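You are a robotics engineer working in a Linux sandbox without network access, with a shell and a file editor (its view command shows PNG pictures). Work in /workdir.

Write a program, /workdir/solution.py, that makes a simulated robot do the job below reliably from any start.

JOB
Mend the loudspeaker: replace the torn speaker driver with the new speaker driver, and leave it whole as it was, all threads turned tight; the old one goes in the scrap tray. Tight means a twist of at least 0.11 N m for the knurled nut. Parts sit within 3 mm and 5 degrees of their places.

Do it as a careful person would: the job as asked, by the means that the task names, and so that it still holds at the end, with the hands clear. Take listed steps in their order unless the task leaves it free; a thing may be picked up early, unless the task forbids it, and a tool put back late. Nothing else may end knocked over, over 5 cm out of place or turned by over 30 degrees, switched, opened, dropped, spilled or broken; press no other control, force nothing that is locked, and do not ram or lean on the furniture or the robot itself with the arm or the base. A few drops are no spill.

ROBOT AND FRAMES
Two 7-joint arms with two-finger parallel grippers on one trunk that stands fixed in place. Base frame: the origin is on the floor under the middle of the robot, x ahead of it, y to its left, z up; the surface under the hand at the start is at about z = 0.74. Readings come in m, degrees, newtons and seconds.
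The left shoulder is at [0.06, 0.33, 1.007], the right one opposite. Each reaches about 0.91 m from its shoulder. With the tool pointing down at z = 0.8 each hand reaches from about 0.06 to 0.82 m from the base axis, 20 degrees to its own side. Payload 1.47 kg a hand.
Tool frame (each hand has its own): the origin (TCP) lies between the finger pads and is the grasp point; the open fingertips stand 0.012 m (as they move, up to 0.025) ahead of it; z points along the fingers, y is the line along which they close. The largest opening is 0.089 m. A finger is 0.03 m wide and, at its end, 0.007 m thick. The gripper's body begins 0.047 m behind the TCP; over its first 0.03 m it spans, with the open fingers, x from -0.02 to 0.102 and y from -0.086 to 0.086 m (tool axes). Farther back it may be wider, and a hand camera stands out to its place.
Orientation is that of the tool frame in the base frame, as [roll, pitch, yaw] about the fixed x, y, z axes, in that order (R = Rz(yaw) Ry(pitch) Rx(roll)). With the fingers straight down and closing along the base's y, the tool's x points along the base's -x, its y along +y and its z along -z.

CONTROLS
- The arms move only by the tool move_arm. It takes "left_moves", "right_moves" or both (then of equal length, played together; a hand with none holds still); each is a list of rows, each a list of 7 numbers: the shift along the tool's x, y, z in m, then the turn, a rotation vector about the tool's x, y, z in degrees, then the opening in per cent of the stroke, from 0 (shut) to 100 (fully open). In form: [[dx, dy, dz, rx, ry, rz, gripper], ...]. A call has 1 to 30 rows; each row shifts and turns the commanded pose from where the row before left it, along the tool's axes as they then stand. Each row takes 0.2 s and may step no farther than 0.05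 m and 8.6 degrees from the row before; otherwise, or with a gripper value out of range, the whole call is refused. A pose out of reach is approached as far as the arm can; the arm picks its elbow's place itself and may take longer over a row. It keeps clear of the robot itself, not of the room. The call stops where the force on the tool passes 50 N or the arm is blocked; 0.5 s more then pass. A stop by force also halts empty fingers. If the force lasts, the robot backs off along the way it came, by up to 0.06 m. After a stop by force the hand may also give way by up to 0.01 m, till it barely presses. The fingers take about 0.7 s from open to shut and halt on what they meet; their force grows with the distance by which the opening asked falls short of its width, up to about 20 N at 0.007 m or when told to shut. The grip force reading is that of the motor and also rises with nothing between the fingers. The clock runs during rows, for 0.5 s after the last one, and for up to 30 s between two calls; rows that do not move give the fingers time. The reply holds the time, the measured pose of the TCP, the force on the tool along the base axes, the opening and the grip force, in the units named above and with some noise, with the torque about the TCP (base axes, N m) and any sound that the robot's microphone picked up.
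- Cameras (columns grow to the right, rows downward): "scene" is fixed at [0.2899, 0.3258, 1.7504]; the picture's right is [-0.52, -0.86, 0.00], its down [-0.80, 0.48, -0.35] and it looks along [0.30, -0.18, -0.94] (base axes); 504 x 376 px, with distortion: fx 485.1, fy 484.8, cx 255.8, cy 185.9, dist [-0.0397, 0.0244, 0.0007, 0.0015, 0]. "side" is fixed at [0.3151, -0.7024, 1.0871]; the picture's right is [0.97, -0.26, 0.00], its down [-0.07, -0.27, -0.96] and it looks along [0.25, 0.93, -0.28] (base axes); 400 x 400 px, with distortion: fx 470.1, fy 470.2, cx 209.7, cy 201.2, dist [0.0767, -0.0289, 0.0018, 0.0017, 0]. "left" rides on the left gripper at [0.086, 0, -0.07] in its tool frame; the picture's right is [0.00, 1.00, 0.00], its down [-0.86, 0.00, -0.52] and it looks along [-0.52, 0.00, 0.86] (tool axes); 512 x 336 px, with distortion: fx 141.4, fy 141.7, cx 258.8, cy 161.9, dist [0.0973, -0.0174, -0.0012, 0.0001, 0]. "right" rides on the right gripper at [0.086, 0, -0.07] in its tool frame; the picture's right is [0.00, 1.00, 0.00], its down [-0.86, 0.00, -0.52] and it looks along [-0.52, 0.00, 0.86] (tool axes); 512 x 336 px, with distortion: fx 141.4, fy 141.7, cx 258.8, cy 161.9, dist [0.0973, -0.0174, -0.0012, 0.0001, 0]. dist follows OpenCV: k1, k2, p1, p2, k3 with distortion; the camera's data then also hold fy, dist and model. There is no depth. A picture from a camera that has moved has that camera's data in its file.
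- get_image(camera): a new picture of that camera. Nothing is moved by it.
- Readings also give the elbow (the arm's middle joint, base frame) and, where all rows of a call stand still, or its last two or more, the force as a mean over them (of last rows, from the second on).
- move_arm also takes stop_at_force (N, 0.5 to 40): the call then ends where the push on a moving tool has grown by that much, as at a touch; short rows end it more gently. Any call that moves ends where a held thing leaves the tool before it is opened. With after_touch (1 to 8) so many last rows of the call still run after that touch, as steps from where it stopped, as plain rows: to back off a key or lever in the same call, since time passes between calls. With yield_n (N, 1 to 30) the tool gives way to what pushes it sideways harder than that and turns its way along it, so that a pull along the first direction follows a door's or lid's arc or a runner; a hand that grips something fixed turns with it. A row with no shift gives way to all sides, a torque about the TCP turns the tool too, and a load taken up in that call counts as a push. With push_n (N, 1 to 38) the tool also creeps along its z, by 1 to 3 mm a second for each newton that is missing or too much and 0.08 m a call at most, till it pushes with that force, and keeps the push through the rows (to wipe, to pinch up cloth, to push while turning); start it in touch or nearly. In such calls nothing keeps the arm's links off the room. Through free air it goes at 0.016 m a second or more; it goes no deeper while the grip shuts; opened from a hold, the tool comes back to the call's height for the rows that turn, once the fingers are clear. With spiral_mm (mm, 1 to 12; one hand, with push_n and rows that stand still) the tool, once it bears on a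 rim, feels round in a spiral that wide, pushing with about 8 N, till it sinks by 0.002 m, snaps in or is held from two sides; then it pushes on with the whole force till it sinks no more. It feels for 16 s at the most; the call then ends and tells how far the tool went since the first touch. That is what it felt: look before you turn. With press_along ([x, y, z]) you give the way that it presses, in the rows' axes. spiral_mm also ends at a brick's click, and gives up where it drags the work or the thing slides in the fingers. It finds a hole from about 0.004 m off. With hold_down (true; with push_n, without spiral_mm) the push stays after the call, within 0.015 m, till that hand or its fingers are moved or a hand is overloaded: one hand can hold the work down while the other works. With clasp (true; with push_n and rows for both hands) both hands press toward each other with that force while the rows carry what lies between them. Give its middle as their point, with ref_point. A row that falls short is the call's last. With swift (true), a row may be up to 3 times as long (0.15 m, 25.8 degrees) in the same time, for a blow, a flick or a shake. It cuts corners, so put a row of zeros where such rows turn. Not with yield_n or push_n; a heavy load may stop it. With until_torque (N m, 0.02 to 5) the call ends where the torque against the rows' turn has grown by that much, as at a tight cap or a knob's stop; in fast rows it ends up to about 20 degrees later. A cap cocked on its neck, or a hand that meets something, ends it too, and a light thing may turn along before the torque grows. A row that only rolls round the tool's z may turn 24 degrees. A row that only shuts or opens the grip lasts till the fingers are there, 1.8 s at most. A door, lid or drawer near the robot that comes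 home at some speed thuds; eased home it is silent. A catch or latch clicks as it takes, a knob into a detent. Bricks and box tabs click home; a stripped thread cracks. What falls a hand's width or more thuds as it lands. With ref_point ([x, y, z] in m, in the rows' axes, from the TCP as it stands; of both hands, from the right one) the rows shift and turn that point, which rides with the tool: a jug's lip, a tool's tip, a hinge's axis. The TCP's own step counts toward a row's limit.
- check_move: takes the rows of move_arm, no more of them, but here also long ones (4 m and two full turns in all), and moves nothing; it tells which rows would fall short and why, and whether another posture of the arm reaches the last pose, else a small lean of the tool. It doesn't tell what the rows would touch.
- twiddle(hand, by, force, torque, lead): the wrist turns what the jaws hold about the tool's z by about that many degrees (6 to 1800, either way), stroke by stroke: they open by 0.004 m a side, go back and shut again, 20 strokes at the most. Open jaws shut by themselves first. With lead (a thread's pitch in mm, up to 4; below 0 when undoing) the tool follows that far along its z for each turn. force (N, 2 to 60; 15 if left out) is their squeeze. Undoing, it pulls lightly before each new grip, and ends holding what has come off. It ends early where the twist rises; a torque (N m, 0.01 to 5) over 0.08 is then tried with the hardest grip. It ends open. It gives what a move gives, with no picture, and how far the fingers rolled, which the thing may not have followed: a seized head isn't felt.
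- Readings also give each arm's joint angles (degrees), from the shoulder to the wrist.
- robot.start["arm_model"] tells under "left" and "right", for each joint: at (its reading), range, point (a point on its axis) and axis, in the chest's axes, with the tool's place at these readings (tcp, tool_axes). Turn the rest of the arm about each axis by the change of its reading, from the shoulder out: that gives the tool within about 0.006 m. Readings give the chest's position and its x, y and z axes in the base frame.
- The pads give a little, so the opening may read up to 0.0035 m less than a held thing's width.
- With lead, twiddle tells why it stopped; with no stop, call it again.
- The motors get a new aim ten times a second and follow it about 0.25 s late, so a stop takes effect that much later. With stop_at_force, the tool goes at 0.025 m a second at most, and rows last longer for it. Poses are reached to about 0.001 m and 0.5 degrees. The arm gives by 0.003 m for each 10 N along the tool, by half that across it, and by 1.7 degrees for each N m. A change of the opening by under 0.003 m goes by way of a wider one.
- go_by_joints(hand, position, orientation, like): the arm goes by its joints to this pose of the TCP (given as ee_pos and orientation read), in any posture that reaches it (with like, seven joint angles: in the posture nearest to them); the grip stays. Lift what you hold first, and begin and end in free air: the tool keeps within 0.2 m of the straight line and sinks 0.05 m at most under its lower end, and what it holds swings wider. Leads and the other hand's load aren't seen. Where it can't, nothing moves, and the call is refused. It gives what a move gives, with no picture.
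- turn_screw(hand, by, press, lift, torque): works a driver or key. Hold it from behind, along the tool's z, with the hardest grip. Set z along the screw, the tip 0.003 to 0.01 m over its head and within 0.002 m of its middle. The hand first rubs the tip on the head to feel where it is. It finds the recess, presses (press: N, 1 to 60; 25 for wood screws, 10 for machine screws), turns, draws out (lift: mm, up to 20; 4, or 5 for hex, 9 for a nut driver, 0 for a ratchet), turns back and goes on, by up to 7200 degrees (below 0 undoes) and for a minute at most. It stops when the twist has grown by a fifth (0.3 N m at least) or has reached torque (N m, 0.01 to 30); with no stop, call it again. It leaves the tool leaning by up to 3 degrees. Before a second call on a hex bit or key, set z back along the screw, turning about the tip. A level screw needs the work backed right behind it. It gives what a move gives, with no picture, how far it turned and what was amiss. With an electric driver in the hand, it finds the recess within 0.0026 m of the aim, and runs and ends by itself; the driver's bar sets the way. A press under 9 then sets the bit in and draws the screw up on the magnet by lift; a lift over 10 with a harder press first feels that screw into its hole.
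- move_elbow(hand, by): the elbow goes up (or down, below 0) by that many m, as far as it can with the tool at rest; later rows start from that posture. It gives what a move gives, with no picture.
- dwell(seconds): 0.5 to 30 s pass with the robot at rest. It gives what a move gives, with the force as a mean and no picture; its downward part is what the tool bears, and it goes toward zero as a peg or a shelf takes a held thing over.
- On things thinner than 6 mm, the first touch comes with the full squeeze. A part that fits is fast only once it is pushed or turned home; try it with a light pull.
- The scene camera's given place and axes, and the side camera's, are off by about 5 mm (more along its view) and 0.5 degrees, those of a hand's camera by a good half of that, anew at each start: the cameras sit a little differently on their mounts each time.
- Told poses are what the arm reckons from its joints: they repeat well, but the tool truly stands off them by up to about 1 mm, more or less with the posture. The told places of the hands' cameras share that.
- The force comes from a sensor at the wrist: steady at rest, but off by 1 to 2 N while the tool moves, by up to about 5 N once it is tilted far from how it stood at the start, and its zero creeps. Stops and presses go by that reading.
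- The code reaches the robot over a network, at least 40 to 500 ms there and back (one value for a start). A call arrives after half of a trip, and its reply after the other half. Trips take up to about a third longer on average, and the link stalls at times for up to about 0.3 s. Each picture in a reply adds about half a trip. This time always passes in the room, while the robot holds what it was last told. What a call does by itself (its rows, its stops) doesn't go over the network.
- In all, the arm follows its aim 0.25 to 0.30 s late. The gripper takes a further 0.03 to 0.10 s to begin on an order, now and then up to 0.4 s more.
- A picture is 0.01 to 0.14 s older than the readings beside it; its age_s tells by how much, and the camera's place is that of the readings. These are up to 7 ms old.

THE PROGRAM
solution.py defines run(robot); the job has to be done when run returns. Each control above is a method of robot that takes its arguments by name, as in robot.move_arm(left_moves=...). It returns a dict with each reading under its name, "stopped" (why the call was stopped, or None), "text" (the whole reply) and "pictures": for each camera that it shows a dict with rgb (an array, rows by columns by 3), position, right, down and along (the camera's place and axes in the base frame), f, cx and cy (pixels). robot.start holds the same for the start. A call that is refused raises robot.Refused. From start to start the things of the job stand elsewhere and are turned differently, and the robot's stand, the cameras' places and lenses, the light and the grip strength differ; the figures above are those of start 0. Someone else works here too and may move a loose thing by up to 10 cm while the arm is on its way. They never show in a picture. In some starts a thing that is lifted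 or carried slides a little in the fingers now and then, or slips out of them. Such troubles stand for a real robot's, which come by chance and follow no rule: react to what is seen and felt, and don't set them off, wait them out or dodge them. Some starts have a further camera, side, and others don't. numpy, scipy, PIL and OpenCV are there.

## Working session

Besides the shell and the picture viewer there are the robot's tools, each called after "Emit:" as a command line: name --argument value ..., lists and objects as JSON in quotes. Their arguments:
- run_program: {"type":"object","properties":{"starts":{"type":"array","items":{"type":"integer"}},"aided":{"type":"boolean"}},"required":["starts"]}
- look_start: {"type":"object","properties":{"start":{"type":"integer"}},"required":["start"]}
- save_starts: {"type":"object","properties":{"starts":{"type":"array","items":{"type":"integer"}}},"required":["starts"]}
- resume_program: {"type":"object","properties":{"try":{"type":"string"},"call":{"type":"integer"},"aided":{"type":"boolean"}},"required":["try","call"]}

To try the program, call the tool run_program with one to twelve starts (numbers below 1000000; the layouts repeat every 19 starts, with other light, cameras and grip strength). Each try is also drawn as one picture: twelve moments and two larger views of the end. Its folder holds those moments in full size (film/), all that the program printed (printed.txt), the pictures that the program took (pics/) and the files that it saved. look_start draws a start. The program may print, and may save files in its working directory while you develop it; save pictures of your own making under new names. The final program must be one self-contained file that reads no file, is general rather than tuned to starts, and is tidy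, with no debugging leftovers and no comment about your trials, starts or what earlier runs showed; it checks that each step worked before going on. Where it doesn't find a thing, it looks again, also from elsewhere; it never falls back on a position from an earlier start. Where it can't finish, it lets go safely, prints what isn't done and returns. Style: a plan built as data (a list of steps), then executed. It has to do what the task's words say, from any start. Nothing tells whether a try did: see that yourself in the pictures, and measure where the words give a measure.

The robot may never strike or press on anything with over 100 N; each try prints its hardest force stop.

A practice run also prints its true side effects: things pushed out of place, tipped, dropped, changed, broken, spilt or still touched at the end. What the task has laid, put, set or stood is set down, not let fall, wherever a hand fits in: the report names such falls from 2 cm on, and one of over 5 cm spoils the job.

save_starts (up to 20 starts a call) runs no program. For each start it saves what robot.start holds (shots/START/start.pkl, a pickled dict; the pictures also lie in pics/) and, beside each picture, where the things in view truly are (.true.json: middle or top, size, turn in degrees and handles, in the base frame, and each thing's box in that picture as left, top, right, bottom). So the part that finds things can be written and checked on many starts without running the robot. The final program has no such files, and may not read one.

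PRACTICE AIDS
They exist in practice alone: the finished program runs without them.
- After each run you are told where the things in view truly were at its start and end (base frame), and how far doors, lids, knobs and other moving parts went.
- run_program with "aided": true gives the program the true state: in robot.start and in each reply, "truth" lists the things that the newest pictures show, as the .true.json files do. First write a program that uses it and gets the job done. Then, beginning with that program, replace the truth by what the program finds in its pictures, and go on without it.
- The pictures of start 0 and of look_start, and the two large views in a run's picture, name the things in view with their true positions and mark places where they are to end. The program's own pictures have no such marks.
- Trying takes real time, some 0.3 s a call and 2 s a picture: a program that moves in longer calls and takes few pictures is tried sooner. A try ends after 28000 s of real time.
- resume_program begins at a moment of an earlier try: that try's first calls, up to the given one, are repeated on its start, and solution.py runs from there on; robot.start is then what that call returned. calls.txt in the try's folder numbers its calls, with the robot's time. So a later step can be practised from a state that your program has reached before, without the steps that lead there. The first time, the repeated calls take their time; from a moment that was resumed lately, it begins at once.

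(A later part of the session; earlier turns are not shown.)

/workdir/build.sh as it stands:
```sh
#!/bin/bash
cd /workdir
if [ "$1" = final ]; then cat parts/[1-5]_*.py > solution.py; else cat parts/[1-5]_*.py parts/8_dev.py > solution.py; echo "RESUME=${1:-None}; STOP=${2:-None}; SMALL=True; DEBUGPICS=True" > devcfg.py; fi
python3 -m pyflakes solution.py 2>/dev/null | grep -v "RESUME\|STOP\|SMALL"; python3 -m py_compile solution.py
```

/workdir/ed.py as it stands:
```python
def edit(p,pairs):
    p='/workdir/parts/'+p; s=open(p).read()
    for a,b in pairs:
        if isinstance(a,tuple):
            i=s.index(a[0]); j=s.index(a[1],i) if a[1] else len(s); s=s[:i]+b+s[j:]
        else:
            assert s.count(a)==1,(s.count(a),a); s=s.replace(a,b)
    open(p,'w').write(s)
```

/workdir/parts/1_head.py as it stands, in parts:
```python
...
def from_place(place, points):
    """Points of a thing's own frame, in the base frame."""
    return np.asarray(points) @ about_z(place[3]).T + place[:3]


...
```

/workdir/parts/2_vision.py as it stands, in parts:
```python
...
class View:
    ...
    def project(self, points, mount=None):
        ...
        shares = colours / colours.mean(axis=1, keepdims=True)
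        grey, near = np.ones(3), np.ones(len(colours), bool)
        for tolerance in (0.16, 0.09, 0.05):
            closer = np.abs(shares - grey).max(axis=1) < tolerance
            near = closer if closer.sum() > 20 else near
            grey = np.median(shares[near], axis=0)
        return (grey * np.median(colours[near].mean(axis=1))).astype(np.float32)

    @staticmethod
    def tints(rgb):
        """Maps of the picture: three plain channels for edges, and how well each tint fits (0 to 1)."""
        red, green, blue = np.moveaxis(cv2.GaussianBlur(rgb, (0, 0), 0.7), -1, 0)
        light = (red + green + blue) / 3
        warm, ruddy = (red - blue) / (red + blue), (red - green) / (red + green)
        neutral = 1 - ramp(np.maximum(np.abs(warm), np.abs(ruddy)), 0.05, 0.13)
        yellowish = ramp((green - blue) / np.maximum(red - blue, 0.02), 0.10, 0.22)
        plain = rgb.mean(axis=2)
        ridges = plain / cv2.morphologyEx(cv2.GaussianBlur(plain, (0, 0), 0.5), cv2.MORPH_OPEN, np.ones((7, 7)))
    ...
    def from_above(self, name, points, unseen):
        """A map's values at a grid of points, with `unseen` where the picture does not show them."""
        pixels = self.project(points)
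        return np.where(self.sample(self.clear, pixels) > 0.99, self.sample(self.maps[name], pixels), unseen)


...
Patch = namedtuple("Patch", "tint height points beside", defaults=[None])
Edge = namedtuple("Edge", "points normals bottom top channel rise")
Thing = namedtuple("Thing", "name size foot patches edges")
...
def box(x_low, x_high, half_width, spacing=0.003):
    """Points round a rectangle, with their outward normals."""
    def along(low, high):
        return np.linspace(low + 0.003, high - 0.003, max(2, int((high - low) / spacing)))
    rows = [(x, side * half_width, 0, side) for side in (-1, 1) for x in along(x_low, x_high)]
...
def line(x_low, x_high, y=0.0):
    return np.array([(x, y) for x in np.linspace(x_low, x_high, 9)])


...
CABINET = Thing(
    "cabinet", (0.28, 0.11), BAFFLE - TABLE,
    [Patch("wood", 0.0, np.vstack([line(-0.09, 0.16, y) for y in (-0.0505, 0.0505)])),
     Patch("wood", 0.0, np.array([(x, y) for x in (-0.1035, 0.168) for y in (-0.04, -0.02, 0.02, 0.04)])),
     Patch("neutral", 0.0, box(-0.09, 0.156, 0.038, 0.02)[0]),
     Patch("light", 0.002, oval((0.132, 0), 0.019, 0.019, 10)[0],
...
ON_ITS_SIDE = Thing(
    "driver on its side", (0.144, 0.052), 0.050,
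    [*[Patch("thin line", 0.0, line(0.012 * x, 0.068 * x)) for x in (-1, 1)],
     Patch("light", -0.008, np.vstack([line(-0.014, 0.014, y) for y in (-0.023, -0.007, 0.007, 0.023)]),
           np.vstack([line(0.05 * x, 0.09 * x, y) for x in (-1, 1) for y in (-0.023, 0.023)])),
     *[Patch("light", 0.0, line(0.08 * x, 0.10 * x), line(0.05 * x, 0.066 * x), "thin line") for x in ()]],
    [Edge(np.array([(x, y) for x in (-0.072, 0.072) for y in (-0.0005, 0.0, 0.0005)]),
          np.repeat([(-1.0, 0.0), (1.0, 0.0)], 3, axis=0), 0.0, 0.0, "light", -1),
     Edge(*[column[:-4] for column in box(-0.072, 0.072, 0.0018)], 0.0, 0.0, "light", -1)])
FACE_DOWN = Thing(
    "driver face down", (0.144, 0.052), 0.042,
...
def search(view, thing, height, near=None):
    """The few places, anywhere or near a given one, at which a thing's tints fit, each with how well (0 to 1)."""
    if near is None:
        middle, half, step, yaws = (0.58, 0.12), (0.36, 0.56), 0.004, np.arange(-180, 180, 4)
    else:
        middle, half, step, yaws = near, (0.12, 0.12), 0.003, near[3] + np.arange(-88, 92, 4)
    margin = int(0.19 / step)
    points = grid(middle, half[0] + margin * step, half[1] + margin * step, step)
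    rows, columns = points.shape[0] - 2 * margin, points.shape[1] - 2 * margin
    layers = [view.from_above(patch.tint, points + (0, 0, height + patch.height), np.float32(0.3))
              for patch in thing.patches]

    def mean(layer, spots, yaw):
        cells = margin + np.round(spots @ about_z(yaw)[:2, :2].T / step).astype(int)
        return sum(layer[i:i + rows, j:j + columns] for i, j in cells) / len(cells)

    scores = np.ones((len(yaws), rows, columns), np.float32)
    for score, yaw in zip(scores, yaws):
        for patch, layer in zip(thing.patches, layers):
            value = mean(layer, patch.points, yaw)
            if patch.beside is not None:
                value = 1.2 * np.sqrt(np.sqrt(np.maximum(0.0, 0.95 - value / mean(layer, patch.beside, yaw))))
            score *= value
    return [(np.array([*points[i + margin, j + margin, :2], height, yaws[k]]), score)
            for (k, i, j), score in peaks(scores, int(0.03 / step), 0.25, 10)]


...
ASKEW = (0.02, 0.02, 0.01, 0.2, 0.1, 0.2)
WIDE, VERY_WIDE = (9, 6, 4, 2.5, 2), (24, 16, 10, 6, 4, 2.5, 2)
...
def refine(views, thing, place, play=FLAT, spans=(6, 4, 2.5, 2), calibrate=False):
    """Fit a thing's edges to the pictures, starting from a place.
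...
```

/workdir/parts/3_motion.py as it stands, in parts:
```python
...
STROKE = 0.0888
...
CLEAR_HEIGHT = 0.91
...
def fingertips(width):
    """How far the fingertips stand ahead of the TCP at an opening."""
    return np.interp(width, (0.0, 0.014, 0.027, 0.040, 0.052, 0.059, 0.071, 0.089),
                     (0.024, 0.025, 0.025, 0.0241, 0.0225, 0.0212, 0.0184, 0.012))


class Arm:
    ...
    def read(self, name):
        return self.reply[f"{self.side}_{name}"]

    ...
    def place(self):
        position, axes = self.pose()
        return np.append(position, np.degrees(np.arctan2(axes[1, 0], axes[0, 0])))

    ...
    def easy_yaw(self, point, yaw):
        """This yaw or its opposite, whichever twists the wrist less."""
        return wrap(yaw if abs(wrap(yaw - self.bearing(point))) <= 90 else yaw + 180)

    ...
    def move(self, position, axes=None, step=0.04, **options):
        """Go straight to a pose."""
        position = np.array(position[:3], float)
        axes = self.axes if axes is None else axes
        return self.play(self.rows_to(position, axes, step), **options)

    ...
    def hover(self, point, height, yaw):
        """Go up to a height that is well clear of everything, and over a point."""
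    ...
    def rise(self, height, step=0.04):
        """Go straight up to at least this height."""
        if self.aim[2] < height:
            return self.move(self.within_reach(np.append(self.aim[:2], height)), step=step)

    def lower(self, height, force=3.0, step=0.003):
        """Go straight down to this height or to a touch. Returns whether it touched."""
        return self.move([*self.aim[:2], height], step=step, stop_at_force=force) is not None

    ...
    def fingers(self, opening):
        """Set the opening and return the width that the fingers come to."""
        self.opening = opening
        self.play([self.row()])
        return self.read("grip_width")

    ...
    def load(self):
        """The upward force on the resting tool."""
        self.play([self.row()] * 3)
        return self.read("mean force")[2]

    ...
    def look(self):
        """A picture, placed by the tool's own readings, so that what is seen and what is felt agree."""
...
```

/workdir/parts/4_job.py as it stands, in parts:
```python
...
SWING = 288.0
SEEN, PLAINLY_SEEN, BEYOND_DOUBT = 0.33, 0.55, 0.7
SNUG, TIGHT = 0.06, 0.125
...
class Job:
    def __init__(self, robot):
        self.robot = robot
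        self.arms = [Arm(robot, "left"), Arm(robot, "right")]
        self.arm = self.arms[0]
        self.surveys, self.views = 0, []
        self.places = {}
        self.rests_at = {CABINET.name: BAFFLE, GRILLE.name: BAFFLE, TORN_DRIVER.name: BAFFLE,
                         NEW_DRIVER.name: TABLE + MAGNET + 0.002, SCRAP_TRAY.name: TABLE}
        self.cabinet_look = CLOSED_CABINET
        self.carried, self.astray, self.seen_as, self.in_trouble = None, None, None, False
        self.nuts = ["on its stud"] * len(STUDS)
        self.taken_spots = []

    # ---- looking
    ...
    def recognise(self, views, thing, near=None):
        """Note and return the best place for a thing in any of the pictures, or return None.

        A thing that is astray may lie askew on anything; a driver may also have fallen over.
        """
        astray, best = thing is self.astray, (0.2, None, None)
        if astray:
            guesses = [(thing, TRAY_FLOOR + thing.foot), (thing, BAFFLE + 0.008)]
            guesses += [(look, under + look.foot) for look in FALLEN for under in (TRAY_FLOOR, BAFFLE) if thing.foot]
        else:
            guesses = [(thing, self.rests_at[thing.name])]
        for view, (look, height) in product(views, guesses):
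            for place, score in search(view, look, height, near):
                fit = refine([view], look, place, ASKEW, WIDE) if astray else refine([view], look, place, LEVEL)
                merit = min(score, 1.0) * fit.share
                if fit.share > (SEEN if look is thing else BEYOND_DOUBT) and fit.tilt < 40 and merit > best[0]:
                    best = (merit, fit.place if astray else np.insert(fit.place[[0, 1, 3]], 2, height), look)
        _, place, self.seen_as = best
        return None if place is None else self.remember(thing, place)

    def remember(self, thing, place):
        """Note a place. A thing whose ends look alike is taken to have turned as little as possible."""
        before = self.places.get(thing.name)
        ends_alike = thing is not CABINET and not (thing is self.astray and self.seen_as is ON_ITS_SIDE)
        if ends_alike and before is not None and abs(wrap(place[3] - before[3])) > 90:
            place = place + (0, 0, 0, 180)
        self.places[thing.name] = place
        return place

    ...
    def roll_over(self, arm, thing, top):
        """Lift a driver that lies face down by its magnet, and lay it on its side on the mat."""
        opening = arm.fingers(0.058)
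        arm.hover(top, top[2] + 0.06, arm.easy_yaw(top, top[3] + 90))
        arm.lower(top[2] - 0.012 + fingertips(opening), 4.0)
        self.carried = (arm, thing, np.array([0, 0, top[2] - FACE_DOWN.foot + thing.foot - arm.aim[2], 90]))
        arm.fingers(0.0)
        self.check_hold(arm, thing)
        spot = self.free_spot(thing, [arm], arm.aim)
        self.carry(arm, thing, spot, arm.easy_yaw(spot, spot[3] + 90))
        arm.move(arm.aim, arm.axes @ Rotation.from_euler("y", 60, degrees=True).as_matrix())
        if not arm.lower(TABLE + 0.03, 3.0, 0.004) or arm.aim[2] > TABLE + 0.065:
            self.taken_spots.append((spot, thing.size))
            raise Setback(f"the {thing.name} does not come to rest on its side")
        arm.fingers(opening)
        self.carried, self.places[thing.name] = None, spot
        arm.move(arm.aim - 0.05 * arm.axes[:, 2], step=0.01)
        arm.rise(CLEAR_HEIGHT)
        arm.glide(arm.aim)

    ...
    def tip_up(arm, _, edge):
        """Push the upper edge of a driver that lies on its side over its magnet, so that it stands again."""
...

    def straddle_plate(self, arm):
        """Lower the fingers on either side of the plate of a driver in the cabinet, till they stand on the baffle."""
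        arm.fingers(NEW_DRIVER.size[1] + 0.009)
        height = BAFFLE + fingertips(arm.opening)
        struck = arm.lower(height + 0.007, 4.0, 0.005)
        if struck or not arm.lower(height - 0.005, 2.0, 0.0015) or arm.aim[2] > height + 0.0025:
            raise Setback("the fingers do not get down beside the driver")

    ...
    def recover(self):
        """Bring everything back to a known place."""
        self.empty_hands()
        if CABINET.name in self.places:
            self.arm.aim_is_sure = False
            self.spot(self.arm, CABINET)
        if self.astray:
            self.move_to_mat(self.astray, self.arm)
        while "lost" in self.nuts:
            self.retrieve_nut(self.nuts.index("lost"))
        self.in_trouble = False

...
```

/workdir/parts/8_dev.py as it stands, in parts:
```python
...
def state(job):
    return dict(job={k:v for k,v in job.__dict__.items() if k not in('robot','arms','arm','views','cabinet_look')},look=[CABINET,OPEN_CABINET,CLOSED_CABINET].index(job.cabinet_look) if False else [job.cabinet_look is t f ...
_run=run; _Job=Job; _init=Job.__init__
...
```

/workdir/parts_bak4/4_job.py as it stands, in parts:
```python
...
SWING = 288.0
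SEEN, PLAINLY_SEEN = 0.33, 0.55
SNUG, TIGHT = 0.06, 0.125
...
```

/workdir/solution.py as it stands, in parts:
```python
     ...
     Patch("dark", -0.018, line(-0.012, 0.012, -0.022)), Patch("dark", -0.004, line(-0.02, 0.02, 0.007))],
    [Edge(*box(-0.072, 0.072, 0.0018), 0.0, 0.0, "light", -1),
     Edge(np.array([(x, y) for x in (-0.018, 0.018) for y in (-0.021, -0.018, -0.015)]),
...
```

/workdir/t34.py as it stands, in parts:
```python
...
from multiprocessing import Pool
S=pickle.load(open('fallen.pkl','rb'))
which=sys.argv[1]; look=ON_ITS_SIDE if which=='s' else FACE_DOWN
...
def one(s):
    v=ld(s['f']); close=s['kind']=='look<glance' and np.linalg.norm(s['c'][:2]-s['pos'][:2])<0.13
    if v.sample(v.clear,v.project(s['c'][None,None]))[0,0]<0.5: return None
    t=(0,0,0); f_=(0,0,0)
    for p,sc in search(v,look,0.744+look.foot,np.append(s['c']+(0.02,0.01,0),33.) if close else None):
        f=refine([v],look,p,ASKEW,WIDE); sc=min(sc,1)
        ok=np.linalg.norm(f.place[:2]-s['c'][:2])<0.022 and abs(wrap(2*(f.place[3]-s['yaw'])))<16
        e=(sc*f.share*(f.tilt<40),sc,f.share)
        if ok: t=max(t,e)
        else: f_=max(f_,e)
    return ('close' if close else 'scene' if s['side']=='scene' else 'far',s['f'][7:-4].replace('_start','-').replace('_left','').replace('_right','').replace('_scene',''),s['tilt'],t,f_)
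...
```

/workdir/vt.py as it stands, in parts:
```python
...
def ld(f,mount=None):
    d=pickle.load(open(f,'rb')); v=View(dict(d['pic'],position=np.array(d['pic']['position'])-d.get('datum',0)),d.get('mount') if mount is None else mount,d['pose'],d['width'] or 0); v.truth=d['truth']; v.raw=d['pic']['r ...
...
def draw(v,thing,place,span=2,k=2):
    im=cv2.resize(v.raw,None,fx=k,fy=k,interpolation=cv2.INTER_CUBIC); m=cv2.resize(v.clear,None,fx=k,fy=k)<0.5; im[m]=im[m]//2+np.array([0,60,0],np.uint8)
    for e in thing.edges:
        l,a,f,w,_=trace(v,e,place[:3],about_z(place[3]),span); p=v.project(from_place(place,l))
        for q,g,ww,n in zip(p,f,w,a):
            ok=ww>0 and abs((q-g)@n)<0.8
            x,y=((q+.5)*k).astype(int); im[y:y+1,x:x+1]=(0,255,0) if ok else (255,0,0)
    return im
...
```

```bash
cd /workdir && cat > e_.py <<'EOF'
from ed import edit
edit('2_vision.py',[
("""     *[Patch("light", 0.0, line(0.08 * x, 0.10 * x), line(0.05 * x, 0.066 * x), "thin line") for x in ()]],""",
"""     *[Patch("thin line", 0.0, line(0.082 * x, 0.10 * x), line(0.04 * x, 0.066 * x)) for x in (-1, 1)]],"""),
("value = 1.2 * np.sqrt(np.sqrt(np.maximum(0.0, 0.95 - value / mean(layer, patch.beside, yaw))))",
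 "ratio = value / (mean(layer, patch.beside, yaw) + 1e-6)\n                value = 1.2 * np.sqrt(np.sqrt(np.maximum(0.0, 0.95 - ratio)))"),
])
EOF
python3 e_.py; python3 t34.py s 3
cat > t36.py <<'EOF'
from vt import *
S=pickle.load(open('fallen.pkl','rb'))
ims=[];look=ON_ITS_SIDE
for key in sys.argv[1:]:
    s=[s for s in S if key.replace('-','_start') in s['f']][0]; v=ld(s['f']); best=(0,)
    close=s['kind']=='look<glance' and np.linalg.norm(s['c'][:2]-s['pos'][:2])<0.13
    for p,sc in search(v,look,0.744+look.foot,np.append(s['c']+(0.02,0.01,0),33.) if close else None):
        f=refine([v],look,p,ASKEW,WIDE)
        if not(np.linalg.norm(f.place[:2]-s['c'][:2])<0.022): best=max(best,(min(sc,1)*f.share,sc,f.share,f.tilt,tuple(f.place)))
    print(key,np.array(best[:4]),np.array(best[4]),s['c']); p=np.array(best[4])
    im=draw(v,look,p,k=3); c=v.project(p[:3])*3; ims.append(cv2.getRectSubPix(im,(380,300),tuple(map(float,c))))
cv2.imwrite('o33.png',np.vstack([np.hstack(ims[i:i+4]) for i in range(0,len(ims),4)])[...,::-1])
EOF
python3 t36.py 9-13/v033 9-3/v025 9-4/v056 6-34/v027
```

```text
close 31 true: 61/34 85/60 74/71 98/71 98/70 100/70 100/71 100/71 100/75 100/78 100/78 100/85 100/85 100/85 97/90 100/92 100/92 100/92 100/92 100/92 100/92 100/92 100/92 100/92 100/92 100/92 100/92 100/92 100/92 100/92 100/92
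   false: 92/92 89/71 91/69 97/62 88/68 100/60 80/71 90/58 91/55 73/67
   worst [('9-12/v023', 75), ('9-12/v028', 75), ('8-15/v014', 75), ('9-9/v020', 75), ('8-15/v027', 75)] false ['9-13/v033', '9-3/v025', '9-3/v020']
scene 11 true: 0/0 100/70 100/71 100/71 100/71 100/71 100/71 81/90 100/92 100/92 100/92
   false: 100/71 81/68 86/63 77/68 83/62 75/66 77/62 79/56 82/52 78/55
   worst [('6-34/v027', 75), ('9-12/v027', 75), ('8-15/v018', 75), ('9-11/v035', 112), ('9-13/v019', 75)] false ['6-34/v027', '9-4/v056', '9-13/v032']
far 27 true: 0/0 0/0 0/0 0/0 0/0 0/0 0/0 0/0 0/0 0/0 0/0 0/0 66/45 48/67 68/62 74/63 76/65 68/79 85/65 94/69 100/70 100/71 87/89 100/90 100/92 100/92 100/92
   false: 97/86 97/80 76/87 78/85 77/84 100/64 90/68 87/68 65/86 90/61
16.588831424713135
9-13/v033 [0.85 0.92 0.92 3.01] [ 0.38  0.18  0.79 89.92] [0.47 0.21 0.76]
9-3/v025 [0.63 0.89 0.71 1.96] [ 0.43  0.25  0.79 90.19] [0.51 0.29 0.76]
9-4/v056 [0.55 0.81 0.68 2.01] [  0.73   0.03   0.79 -92.83] [0.51 0.43 0.76]
6-34/v027 [0.71 1.11 0.71 1.79] [   0.61    0.4     0.79 -144.56] [ 0.58 -0.17  0.76]
```

View /workdir/o33.png

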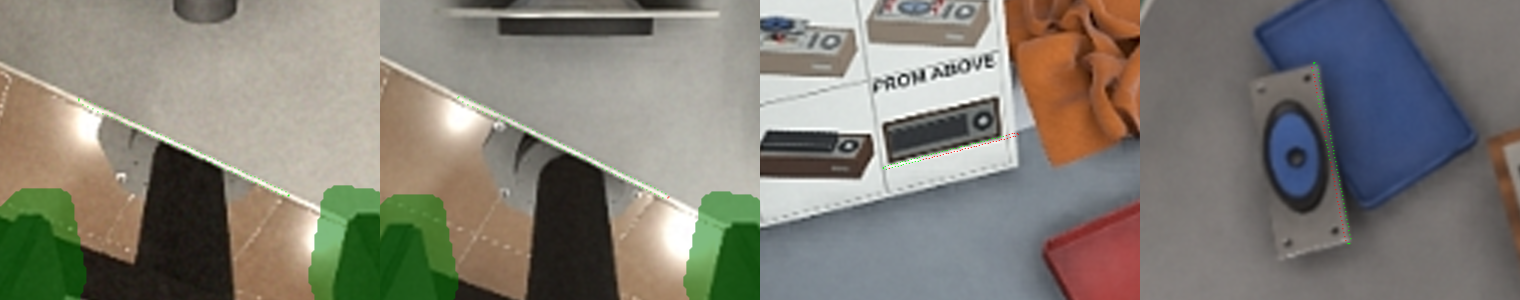

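```bash
cd /workdir && cat > e_.py <<'EOF'
from ed import edit
edit('2_vision.py',[
(("""    [Edge(np.array([(x, y) for x in (-0.072, 0.072)""","FACE_DOWN = Thing("),
'''    [Edge(*box(-0.072, 0.072, 0.0018), 0.0, 0.0, "light", -1)])
'''),
("""        return np.linspace(low + 0.003, high - 0.003, max(2, int((high - low) / spacing)))""",
 """        inset = min(0.003, (high - low) / 3)
        return np.linspace(low + inset, high - inset, max(2, int((high - low) / spacing)))"""),
("box(-0.072, 0.072, 0.0018), 0.0","box(-0.072, 0.072, 0.0018, 0.0011), 0.0"),
])
edit('4_job.py',[
("SEEN, PLAINLY_SEEN, BEYOND_DOUBT = 0.33, 0.55, 0.7","SEEN, PLAINLY_SEEN = 0.33, 0.55"),
("        self.taken_spots = []\n","        self.taken_spots, self.false_alarms = [], []\n"),
("""                merit = min(score, 1.0) * fit.share
                if fit.share > (SEEN if look is thing else BEYOND_DOUBT) and fit.tilt < 40 and merit > best[0]:
""","""                merit = score * fit.share * (fit.share > SEEN and fit.tilt < 40)
                if look is not thing:
                    checked = any(np.linalg.norm(fit.place[:2] - point) < 0.04 for point in self.false_alarms)
                    merit *= 0.5 * (fit.share > PLAINLY_SEEN and not checked)
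                if merit > best[0]:
"""),
("""        ends_alike = thing is not CABINET and not (thing is self.astray and self.seen_as is ON_ITS_SIDE)
        if ends_alike and before""","""        if thing is not CABINET and before"""),
(("    @staticmethod\n    def tip_up(","    def straddle_plate("),'''    def tip_up(self, arm, thing, edge):
        """Push the upper edge of a driver that lies on its side over its magnet, so that it stands again."""
        arm.fingers(STROKE)
        cone = {}
        for side in (-1, 1):
            arm.hover(from_place(edge, (0, 0.15 * side, 0)), CLEAR_HEIGHT, arm.easy_yaw(edge, edge[3]))
            face = [[(*point, z) for point in line(-0.024, 0.024, 0.01 * side)] for z in np.arange(-0.04, -0.01, 0.002)]
            cone[side] = arm.look().from_above(thing.patches[0].tint, from_place(edge, face), 0.0).mean(axis=1).max()
        side = max(cone, key=cone.get)
        if cone[side] < 0.4:
            return self.false_alarms.append(edge[:2])
        start, end = from_place(edge, [(0, side * y, fingertips(STROKE) - 0.008) for y in (0.032, -0.027)])
        arm.hover(start, start[2] + 0.05, arm.easy_yaw(edge, edge[3] + 90))
        if not arm.lower(start[2], 4.0):
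            arm.move(end, step=0.004, stop_at_force=4.0)
        arm.rise(CLEAR_HEIGHT)

'''),
("""        \"\"\"Bring everything back to a known place.\"\"\"
""","""        \"\"\"Bring everything back to a known place.\"\"\"
        self.false_alarms.clear()
"""),
("""Rotation.from_euler("y", 60, degrees=True)""","""Rotation.from_euler("y", 66, degrees=True)"""),
])
s=open('/workdir/parts/4_job.py').read()
import re
print(re.findall(r'remember\(\w+',s))
EOF
python3 e_.py; grep -n "CABINET" parts/4_job.py | grep -n "spot\|find\|remember"; python3 t34.py s 3 | cut -c1-250
```

```text
['remember(thing', 'remember(self', 'remember(CABINET', 'remember(CABINET', 'remember(thing', 'remember(CABINET']
6:135:            self.remember(CABINET, fit.place)
7:164:        self.remember(CABINET, fit.place)
8:449:            self.spot(self.arm, CABINET)
10:496:            self.spot(self.arm, CABINET)
12:523:        self.spot(arm, CABINET)
15:603:            self.remember(CABINET, before)
close 31 true: 61/43 85/53 74/71 100/69 98/71 98/71 100/71 100/71 100/71 100/78 100/78 100/86 100/86 100/86 100/86 97/90 100/92 100/93 100/93 100/93 100/93 100/93 100/93 100/93 100/93 100/93 100/93 100/93 100/93 100/93 100/93
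   false: 92/71 91/69 97/62 100/60 90/64 89/64 80/71 91/53 73/67 88/49
   worst [('9-12/v023', 75), ('9-12/v028', 75), ('8-15/v014', 75), ('8-15/v046', 75), ('9-9/v020', 75)] false ['9-13/v033', '9-3/v020', '9-13/v028']
scene 11 true: 0/0 100/70 100/71 100/71 100/71 100/71 100/71 81/91 100/93 100/93 100/93
   false: 100/71 86/61 83/61 86/58 75/66 77/62 89/50 79/55 78/55 66/63
   worst [('6-34/v027', 75), ('9-12/v027', 75), ('8-15/v018', 75), ('9-11/v035', 112), ('9-13/v019', 75)] false ['6-34/v027', '9-13/v032', '9-13/v019']
far 27 true: 0/0 0/0 0/0 0/0 0/0 0/0 0/0 0/0 0/0 0/0 0/0 33/49 66/44 48/67 74/45 68/60 68/62 76/65 85/65 94/70 100/70 100/71 87/89 100/90 100/93 100/93 100/93
   false: 97/86 96/84 77/87 78/86 76/87 90/69 93/64 87/68 90/63 65/87
17.939632654190063
```

```bash
cd /workdir && cat > e_.py <<'EOF'
from ed import edit
edit('4_job.py',[
("""            for place, score in search(view, look, height, near):
""","""            for place, score in search(view, look, height, near):
                if score < best[0]:
                    break
"""),
])
EOF
python3 e_.py; ./build.sh; cp -r parts parts_bak5
```

```text
(no output)
```

Emit:
run_program --starts '[48,49,50,51,52,53,54,55,56,57,58,59]' --aided true

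```text
start 48: the program ran to its end; ended at 67 s after 43 calls; force stops 0; side effects: none; picture: runs/040_start48/film.png
truly, at the start (base frame, m): loudspeaker cabinet middle [0.628, 0.125, 0.783], turned -82.0 degrees; new speaker driver middle [0.486, 0.212, 0.761], turned -86.0 degrees; speaker grille middle [0.623, 0.157, 0.828], turned -82.0 degrees; speaker scrap top [0.574, -0.201, 0.744], turned -113.0 degrees; scrap tray middle [0.574, -0.201, 0.754], turned -113.0 degrees; spares tray middle [0.567, 0.416, 0.747], turned -118.0 degrees
truly, at the end (base frame, m): loudspeaker cabinet middle [0.628, 0.125, 0.783], turned -82.0 degrees; new speaker driver middle [0.486, 0.212, 0.761], turned -86.0 degrees; speaker grille middle [0.623, 0.157, 0.828], turned -82.0 degrees; speaker scrap top [0.574, -0.201, 0.744], turned -113.0 degrees; loudspeaker leaflet middle [0.837, 0.127, 0.873], turned -94.0 degrees; spares tray middle [0.567, 0.416, 0.747], turned -118.0 degrees; scrap tray middle [0.574, -0.201, 0.754], turned -113.0 degrees
CRASH PicklingError("Can't pickle <class '<run_path>.Thing'>: import of module '<run_path>' failed")

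start 49: the program ran to its end; ended at 57 s after 43 calls; force stops 0; side effects: none; picture: runs/040_start49/film.png
truly, at the start (base frame, m): loudspeaker cabinet middle [0.672, 0.047, 0.783], turned -55.0 degrees; new speaker driver middle [0.743, 0.273, 0.761], turned 172.0 degrees; speaker grille middle [0.654, 0.074, 0.828], turned -55.0 degrees; speaker scrap top [0.636, -0.239, 0.744], turned -58.0 degrees; spares tray middle [0.653, 0.342, 0.747], turned -106.0 degrees
truly, at the end (base frame, m): loudspeaker cabinet middle [0.672, 0.047, 0.783], turned -55.0 degrees; new speaker driver middle [0.743, 0.273, 0.761], turned 172.0 degrees; speaker grille middle [0.654, 0.074, 0.828], turned -55.0 degrees; speaker scrap top [0.636, -0.239, 0.744], turned -58.0 degrees; spares tray middle [0.653, 0.342, 0.747], turned -106.0 degrees; loudspeaker leaflet middle [0.965, 0.141, 0.873], turned -88.0 degrees; scrap tray middle [0.636, -0.239, 0.754], turned -58.0 degrees
CRASH PicklingError("Can't pickle <class '<run_path>.Thing'>: import of module '<run_path>' failed")

start 50: the program ran to its end; ended at 69 s after 43 calls; force stops 0; side effects: none; picture: runs/040_start50/film.png
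truly, at the start (base frame, m): loudspeaker cabinet middle [0.57, 0.087, 0.783], turned -100.0 degrees; new speaker driver middle [0.483, 0.42, 0.761], turned -38.0 degrees; speaker grille middle [0.576, 0.118, 0.828], turned -100.0 degrees; speaker scrap top [0.585, -0.19, 0.744], turned -103.0 degrees; scrap tray middle [0.585, -0.19, 0.754], turned -103.0 degrees; spares tray middle [0.675, 0.431, 0.747], turned -92.0 degrees
truly, at the end (base frame, m): loudspeaker cabinet middle [0.57, 0.087, 0.783], turned -100.0 degrees; new speaker driver middle [0.483, 0.42, 0.761], turned -38.0 degrees; speaker grille middle [0.576, 0.118, 0.828], turned -100.0 degrees; speaker scrap top [0.585, -0.19, 0.744], turned -103.0 degrees; loudspeaker leaflet middle [0.907, 0.113, 0.873], turned -86.0 degrees; scrap tray middle [0.585, -0.19, 0.754], turned -103.0 degrees; spares tray middle [0.675, 0.431, 0.747], turned -92.0 degrees
CRASH PicklingError("Can't pickle <class '<run_path>.Thing'>: import of module '<run_path>' failed")

start 51: the program ran to its end; ended at 60 s after 44 calls; force stops 0; side effects: none; picture: runs/040_start51/film.png
truly, at the start (base frame, m): loudspeaker cabinet middle [0.611, 0.114, 0.783], turned -110.0 degrees; new speaker driver middle [0.595, 0.455, 0.765], turned -21.0 degrees; speaker grille middle [0.622, 0.144, 0.828], turned -110.0 degrees; speaker scrap top [0.564, -0.222, 0.744], turned -104.0 degrees; scrap tray middle [0.564, -0.222, 0.754], turned -104.0 degrees; spares tray middle [0.628, 0.443, 0.747], turned -72.0 degrees
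truly, at the end (base frame, m): loudspeaker cabinet middle [0.611, 0.114, 0.783], turned -110.0 degrees; new speaker driver middle [0.595, 0.455, 0.765], turned -21.0 degrees; speaker grille middle [0.622, 0.144, 0.828], turned -110.0 degrees; speaker scrap top [0.564, -0.222, 0.744], turned -104.0 degrees; loudspeaker leaflet middle [0.883, 0.171, 0.873], turned -97.0 degrees; spares tray middle [0.628, 0.443, 0.747], turned -72.0 degrees; scrap tray middle [0.564, -0.222, 0.754], turned -104.0 degrees
CRASH PicklingError("Can't pickle <class '<run_path>.Thing'>: import of module '<run_path>' failed")

start 52: the program ran to its end; ended at 58 s after 42 calls; force stops 0; side effects: none; picture: runs/040_start52/film.png
truly, at the start (base frame, m): loudspeaker cabinet middle [0.558, 0.125, 0.783], turned -101.0 degrees; new speaker driver middle [0.65, 0.482, 0.765], turned 166.0 degrees; speaker grille middle [0.564, 0.156, 0.828], turned -101.0 degrees; speaker scrap top [0.602, -0.194, 0.744], turned -62.0 degrees; scrap tray middle [0.602, -0.194, 0.754], turned -62.0 degrees
truly, at the end (base frame, m): loudspeaker cabinet middle [0.558, 0.125, 0.783], turned -101.0 degrees; new speaker driver middle [0.65, 0.482, 0.765], turned 166.0 degrees; speaker grille middle [0.564, 0.156, 0.828], turned -101.0 degrees; speaker scrap top [0.602, -0.194, 0.744], turned -62.0 degrees; spares tray middle [0.642, 0.427, 0.747], turned -109.0 degrees; loudspeaker leaflet middle [0.917, 0.103, 0.873], turned -82.0 degrees; scrap tray middle [0.602, -0.194, 0.754], turned -62.0 degrees
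CRASH PicklingError("Can't pickle <class '<run_path>.Thing'>: import of module '<run_path>' failed")

start 53: the program ran to its end; ended at 69 s after 44 calls; force stops 0; side effects: none; picture: runs/040_start53/film.png
truly, at the start (base frame, m): loudspeaker cabinet middle [0.693, 0.145, 0.783], turned -53.0 degrees; new speaker driver middle [0.607, 0.427, 0.761], turned 35.0 degrees; speaker grille middle [0.674, 0.17, 0.828], turned -53.0 degrees; speaker scrap top [0.707, -0.165, 0.744], turned -97.0 degrees; scrap tray middle [0.707, -0.165, 0.754], turned -97.0 degrees
truly, at the end (base frame, m): loudspeaker cabinet middle [0.693, 0.145, 0.783], turned -53.0 degrees; new speaker driver middle [0.607, 0.427, 0.761], turned 35.0 degrees; speaker grille middle [0.674, 0.17, 0.828], turned -53.0 degrees; speaker scrap top [0.707, -0.165, 0.744], turned -97.0 degrees; spares tray middle [0.684, 0.416, 0.747], turned -126.0 degrees; loudspeaker leaflet middle [0.953, 0.274, 0.873], turned -88.0 degrees; scrap tray middle [0.707, -0.165, 0.754], turned -97.0 degrees
CRASH PicklingError("Can't pickle <class '<run_path>.Thing'>: import of module '<run_path>' failed")

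start 54: the program ran to its end; ended at 67 s after 44 calls; force stops 0; side effects: none; picture: runs/040_start54/film.png
truly, at the start (base frame, m): loudspeaker cabinet middle [0.536, 0.046, 0.783], turned -53.0 degrees; new speaker driver middle [0.663, 0.312, 0.761], turned -151.0 degrees; speaker grille middle [0.516, 0.071, 0.828], turned -53.0 degrees; speaker scrap top [0.506, -0.25, 0.744], turned -102.0 degrees; scrap tray middle [0.506, -0.25, 0.754], turned -102.0 degrees; spares tray middle [0.517, 0.338, 0.747], turned -116.0 degrees
truly, at the end (base frame, m): loudspeaker cabinet middle [0.536, 0.046, 0.783], turned -53.0 degrees; new speaker driver middle [0.663, 0.312, 0.761], turned -151.0 degrees; speaker grille middle [0.516, 0.071, 0.828], turned -53.0 degrees; speaker scrap top [0.506, -0.25, 0.744], turned -102.0 degrees; spares tray middle [0.517, 0.338, 0.747], turned -116.0 degrees; loudspeaker leaflet middle [0.856, 0.159, 0.873], turned -90.0 degrees; scrap tray middle [0.506, -0.25, 0.754], turned -102.0 degrees
CRASH PicklingError("Can't pickle <class '<run_path>.Thing'>: import of module '<run_path>' failed")

start 55: the program ran to its end; ended at 69 s after 41 calls; force stops 0; side effects: none; picture: runs/040_start55/film.png
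truly, at the start (base frame, m): loudspeaker cabinet middle [0.545, 0.145, 0.783], turned -57.0 degrees; new speaker driver middle [0.743, 0.299, 0.761], turned -68.0 degrees; speaker grille middle [0.527, 0.172, 0.828], turned -57.0 degrees; speaker scrap top [0.598, -0.122, 0.744], turned -89.0 degrees; scrap tray middle [0.598, -0.122, 0.754], turned -89.0 degrees; spares tray middle [0.665, 0.401, 0.747], turned -86.0 degrees
truly, at the end (base frame, m): loudspeaker cabinet middle [0.545, 0.145, 0.783], turned -57.0 degrees; new speaker driver middle [0.743, 0.299, 0.761], turned -68.0 degrees; speaker grille middle [0.527, 0.172, 0.828], turned -57.0 degrees; speaker scrap top [0.598, -0.122, 0.744], turned -89.0 degrees; spares tray middle [0.665, 0.401, 0.747], turned -86.0 degrees; scrap tray middle [0.598, -0.122, 0.754], turned -89.0 degrees
CRASH PicklingError("Can't pickle <class '<run_path>.Thing'>: import of module '<run_path>' failed")

start 56: the program ran to its end; ended at 70 s after 40 calls; force stops 0; side effects: none; picture: runs/040_start56/film.png
truly, at the start (base frame, m): loudspeaker cabinet middle [0.408, 0.021, 0.783], turned -121.0 degrees; new speaker driver middle [0.622, 0.231, 0.761], turned 87.0 degrees; speaker grille middle [0.424, 0.049, 0.828], turned -121.0 degrees; speaker scrap top [0.464, -0.284, 0.744], turned -59.0 degrees; scrap tray middle [0.464, -0.284, 0.754], turned -59.0 degrees; spares tray middle [0.509, 0.312, 0.747], turned -98.0 degrees
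truly, at the end (base frame, m): loudspeaker cabinet middle [0.408, 0.021, 0.783], turned -121.0 degrees; new speaker driver middle [0.622, 0.231, 0.761], turned 87.0 degrees; speaker grille middle [0.424, 0.049, 0.828], turned -121.0 degrees; speaker scrap top [0.464, -0.284, 0.744], turned -59.0 degrees; spares tray middle [0.509, 0.312, 0.747], turned -98.0 degrees; loudspeaker leaflet middle [0.791, 0.056, 0.873], turned -97.0 degrees; scrap tray middle [0.464, -0.284, 0.754], turned -59.0 degrees
CRASH PicklingError("Can't pickle <class '<run_path>.Thing'>: import of module '<run_path>' failed")

start 57: the program ran to its end; ended at 62 s after 42 calls; force stops 0; side effects: none; picture: runs/040_start57/film.png
truly, at the start (base frame, m): loudspeaker cabinet middle [0.588, 0.153, 0.783], turned -124.0 degrees; new speaker driver middle [0.548, 0.477, 0.765], turned 170.0 degrees; speaker grille middle [0.606, 0.18, 0.828], turned -124.0 degrees; speaker scrap top [0.593, -0.145, 0.744], turned -104.0 degrees; scrap tray middle [0.593, -0.145, 0.754], turned -104.0 degrees; spares tray middle [0.562, 0.416, 0.747], turned -80.0 degrees
truly, at the end (base frame, m): loudspeaker cabinet middle [0.588, 0.153, 0.783], turned -124.0 degrees; new speaker driver middle [0.548, 0.477, 0.765], turned 170.0 degrees; speaker grille middle [0.606, 0.18, 0.828], turned -124.0 degrees; speaker scrap top [0.593, -0.145, 0.744], turned -104.0 degrees; loudspeaker leaflet middle [0.846, 0.255, 0.873], turned -86.0 degrees; spares tray middle [0.562, 0.416, 0.747], turned -80.0 degrees; scrap tray middle [0.593, -0.145, 0.754], turned -104.0 degrees; screen cloth middle [0.809, -0.172, 0.753], its own corners [[0.691, -0.276, 0.741], [0.902, -0.276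, 0.741], [0.919, -0.079, 0.744], [0.701, -0.074, 0.742]], 43% lying open
CRASH PicklingError("Can't pickle <class '<run_path>.Thing'>: import of module '<run_path>' failed")

start 58: the program ran to its end; ended at 66 s after 43 calls; force stops 0; side effects: none; picture: runs/040_start58/film.png
truly, at the start (base frame, m): loudspeaker cabinet middle [0.717, 0.173, 0.783], turned -94.0 degrees; new speaker driver middle [0.497, 0.45, 0.761], turned 15.0 degrees; speaker grille middle [0.719, 0.205, 0.828], turned -94.0 degrees; speaker scrap top [0.597, -0.167, 0.744], turned -69.0 degrees; scrap tray middle [0.597, -0.167, 0.754], turned -69.0 degrees
truly, at the end (base frame, m): loudspeaker cabinet middle [0.717, 0.173, 0.783], turned -94.0 degrees; new speaker driver middle [0.497, 0.45, 0.761], turned 15.0 degrees; speaker grille middle [0.719, 0.205, 0.828], turned -94.0 degrees; speaker scrap top [0.597, -0.167, 0.744], turned -69.0 degrees; loudspeaker leaflet middle [0.926, 0.153, 0.873], turned -86.0 degrees; spares tray middle [0.649, 0.476, 0.747], turned -106.0 degrees; scrap tray middle [0.597, -0.167, 0.754], turned -69.0 degrees; screen cloth middle [0.859, -0.172, 0.753], its own corners [[0.741, -0.276, 0.741], [0.952, -0.276, 0.741], [0.969, -0.079, 0.744], [0.751, -0.074, 0.742]], 43% lying open
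CRASH PicklingError("Can't pickle <class '<run_path>.Thing'>: import of module '<run_path>' failed")

start 59: the program ran to its end; ended at 71 s after 42 calls; force stops 0; side effects: none; picture: runs/040_start59/film.png
truly, at the start (base frame, m): loudspeaker cabinet middle [0.528, 0.06, 0.783], turned -104.0 degrees; new speaker driver middle [0.719, 0.27, 0.761], turned 33.0 degrees; speaker grille middle [0.535, 0.091, 0.828], turned -104.0 degrees; speaker scrap top [0.614, -0.221, 0.744], turned -102.0 degrees; spares tray middle [0.589, 0.387, 0.747], turned -125.0 degrees; scrap tray middle [0.614, -0.221, 0.754], turned -102.0 degrees
truly, at the end (base frame, m): loudspeaker cabinet middle [0.528, 0.06, 0.783], turned -104.0 degrees; new speaker driver middle [0.719, 0.27, 0.761], turned 33.0 degrees; speaker grille middle [0.535, 0.091, 0.828], turned -104.0 degrees; speaker scrap top [0.614, -0.221, 0.744], turned -102.0 degrees; spares tray middle [0.589, 0.387, 0.747], turned -125.0 degrees; scrap tray middle [0.614, -0.221, 0.754], turned -102.0 degrees; loudspeaker leaflet middle [0.926, 0.128, 0.873], turned -88.0 degrees
CRASH PicklingError("Can't pickle <class '<run_path>.Thing'>: import of module '<run_path>' failed")
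```

```bash
cd /workdir && sed -i "s/if k not in('robot','arms','arm','views','cabinet_look')/if k not in('robot','arms','arm','views','cabinet_look','seen_as','astray','carried')/" parts/8_dev.py && ./build.sh && rm -rf runs/040*
```

```text
(no output)
```

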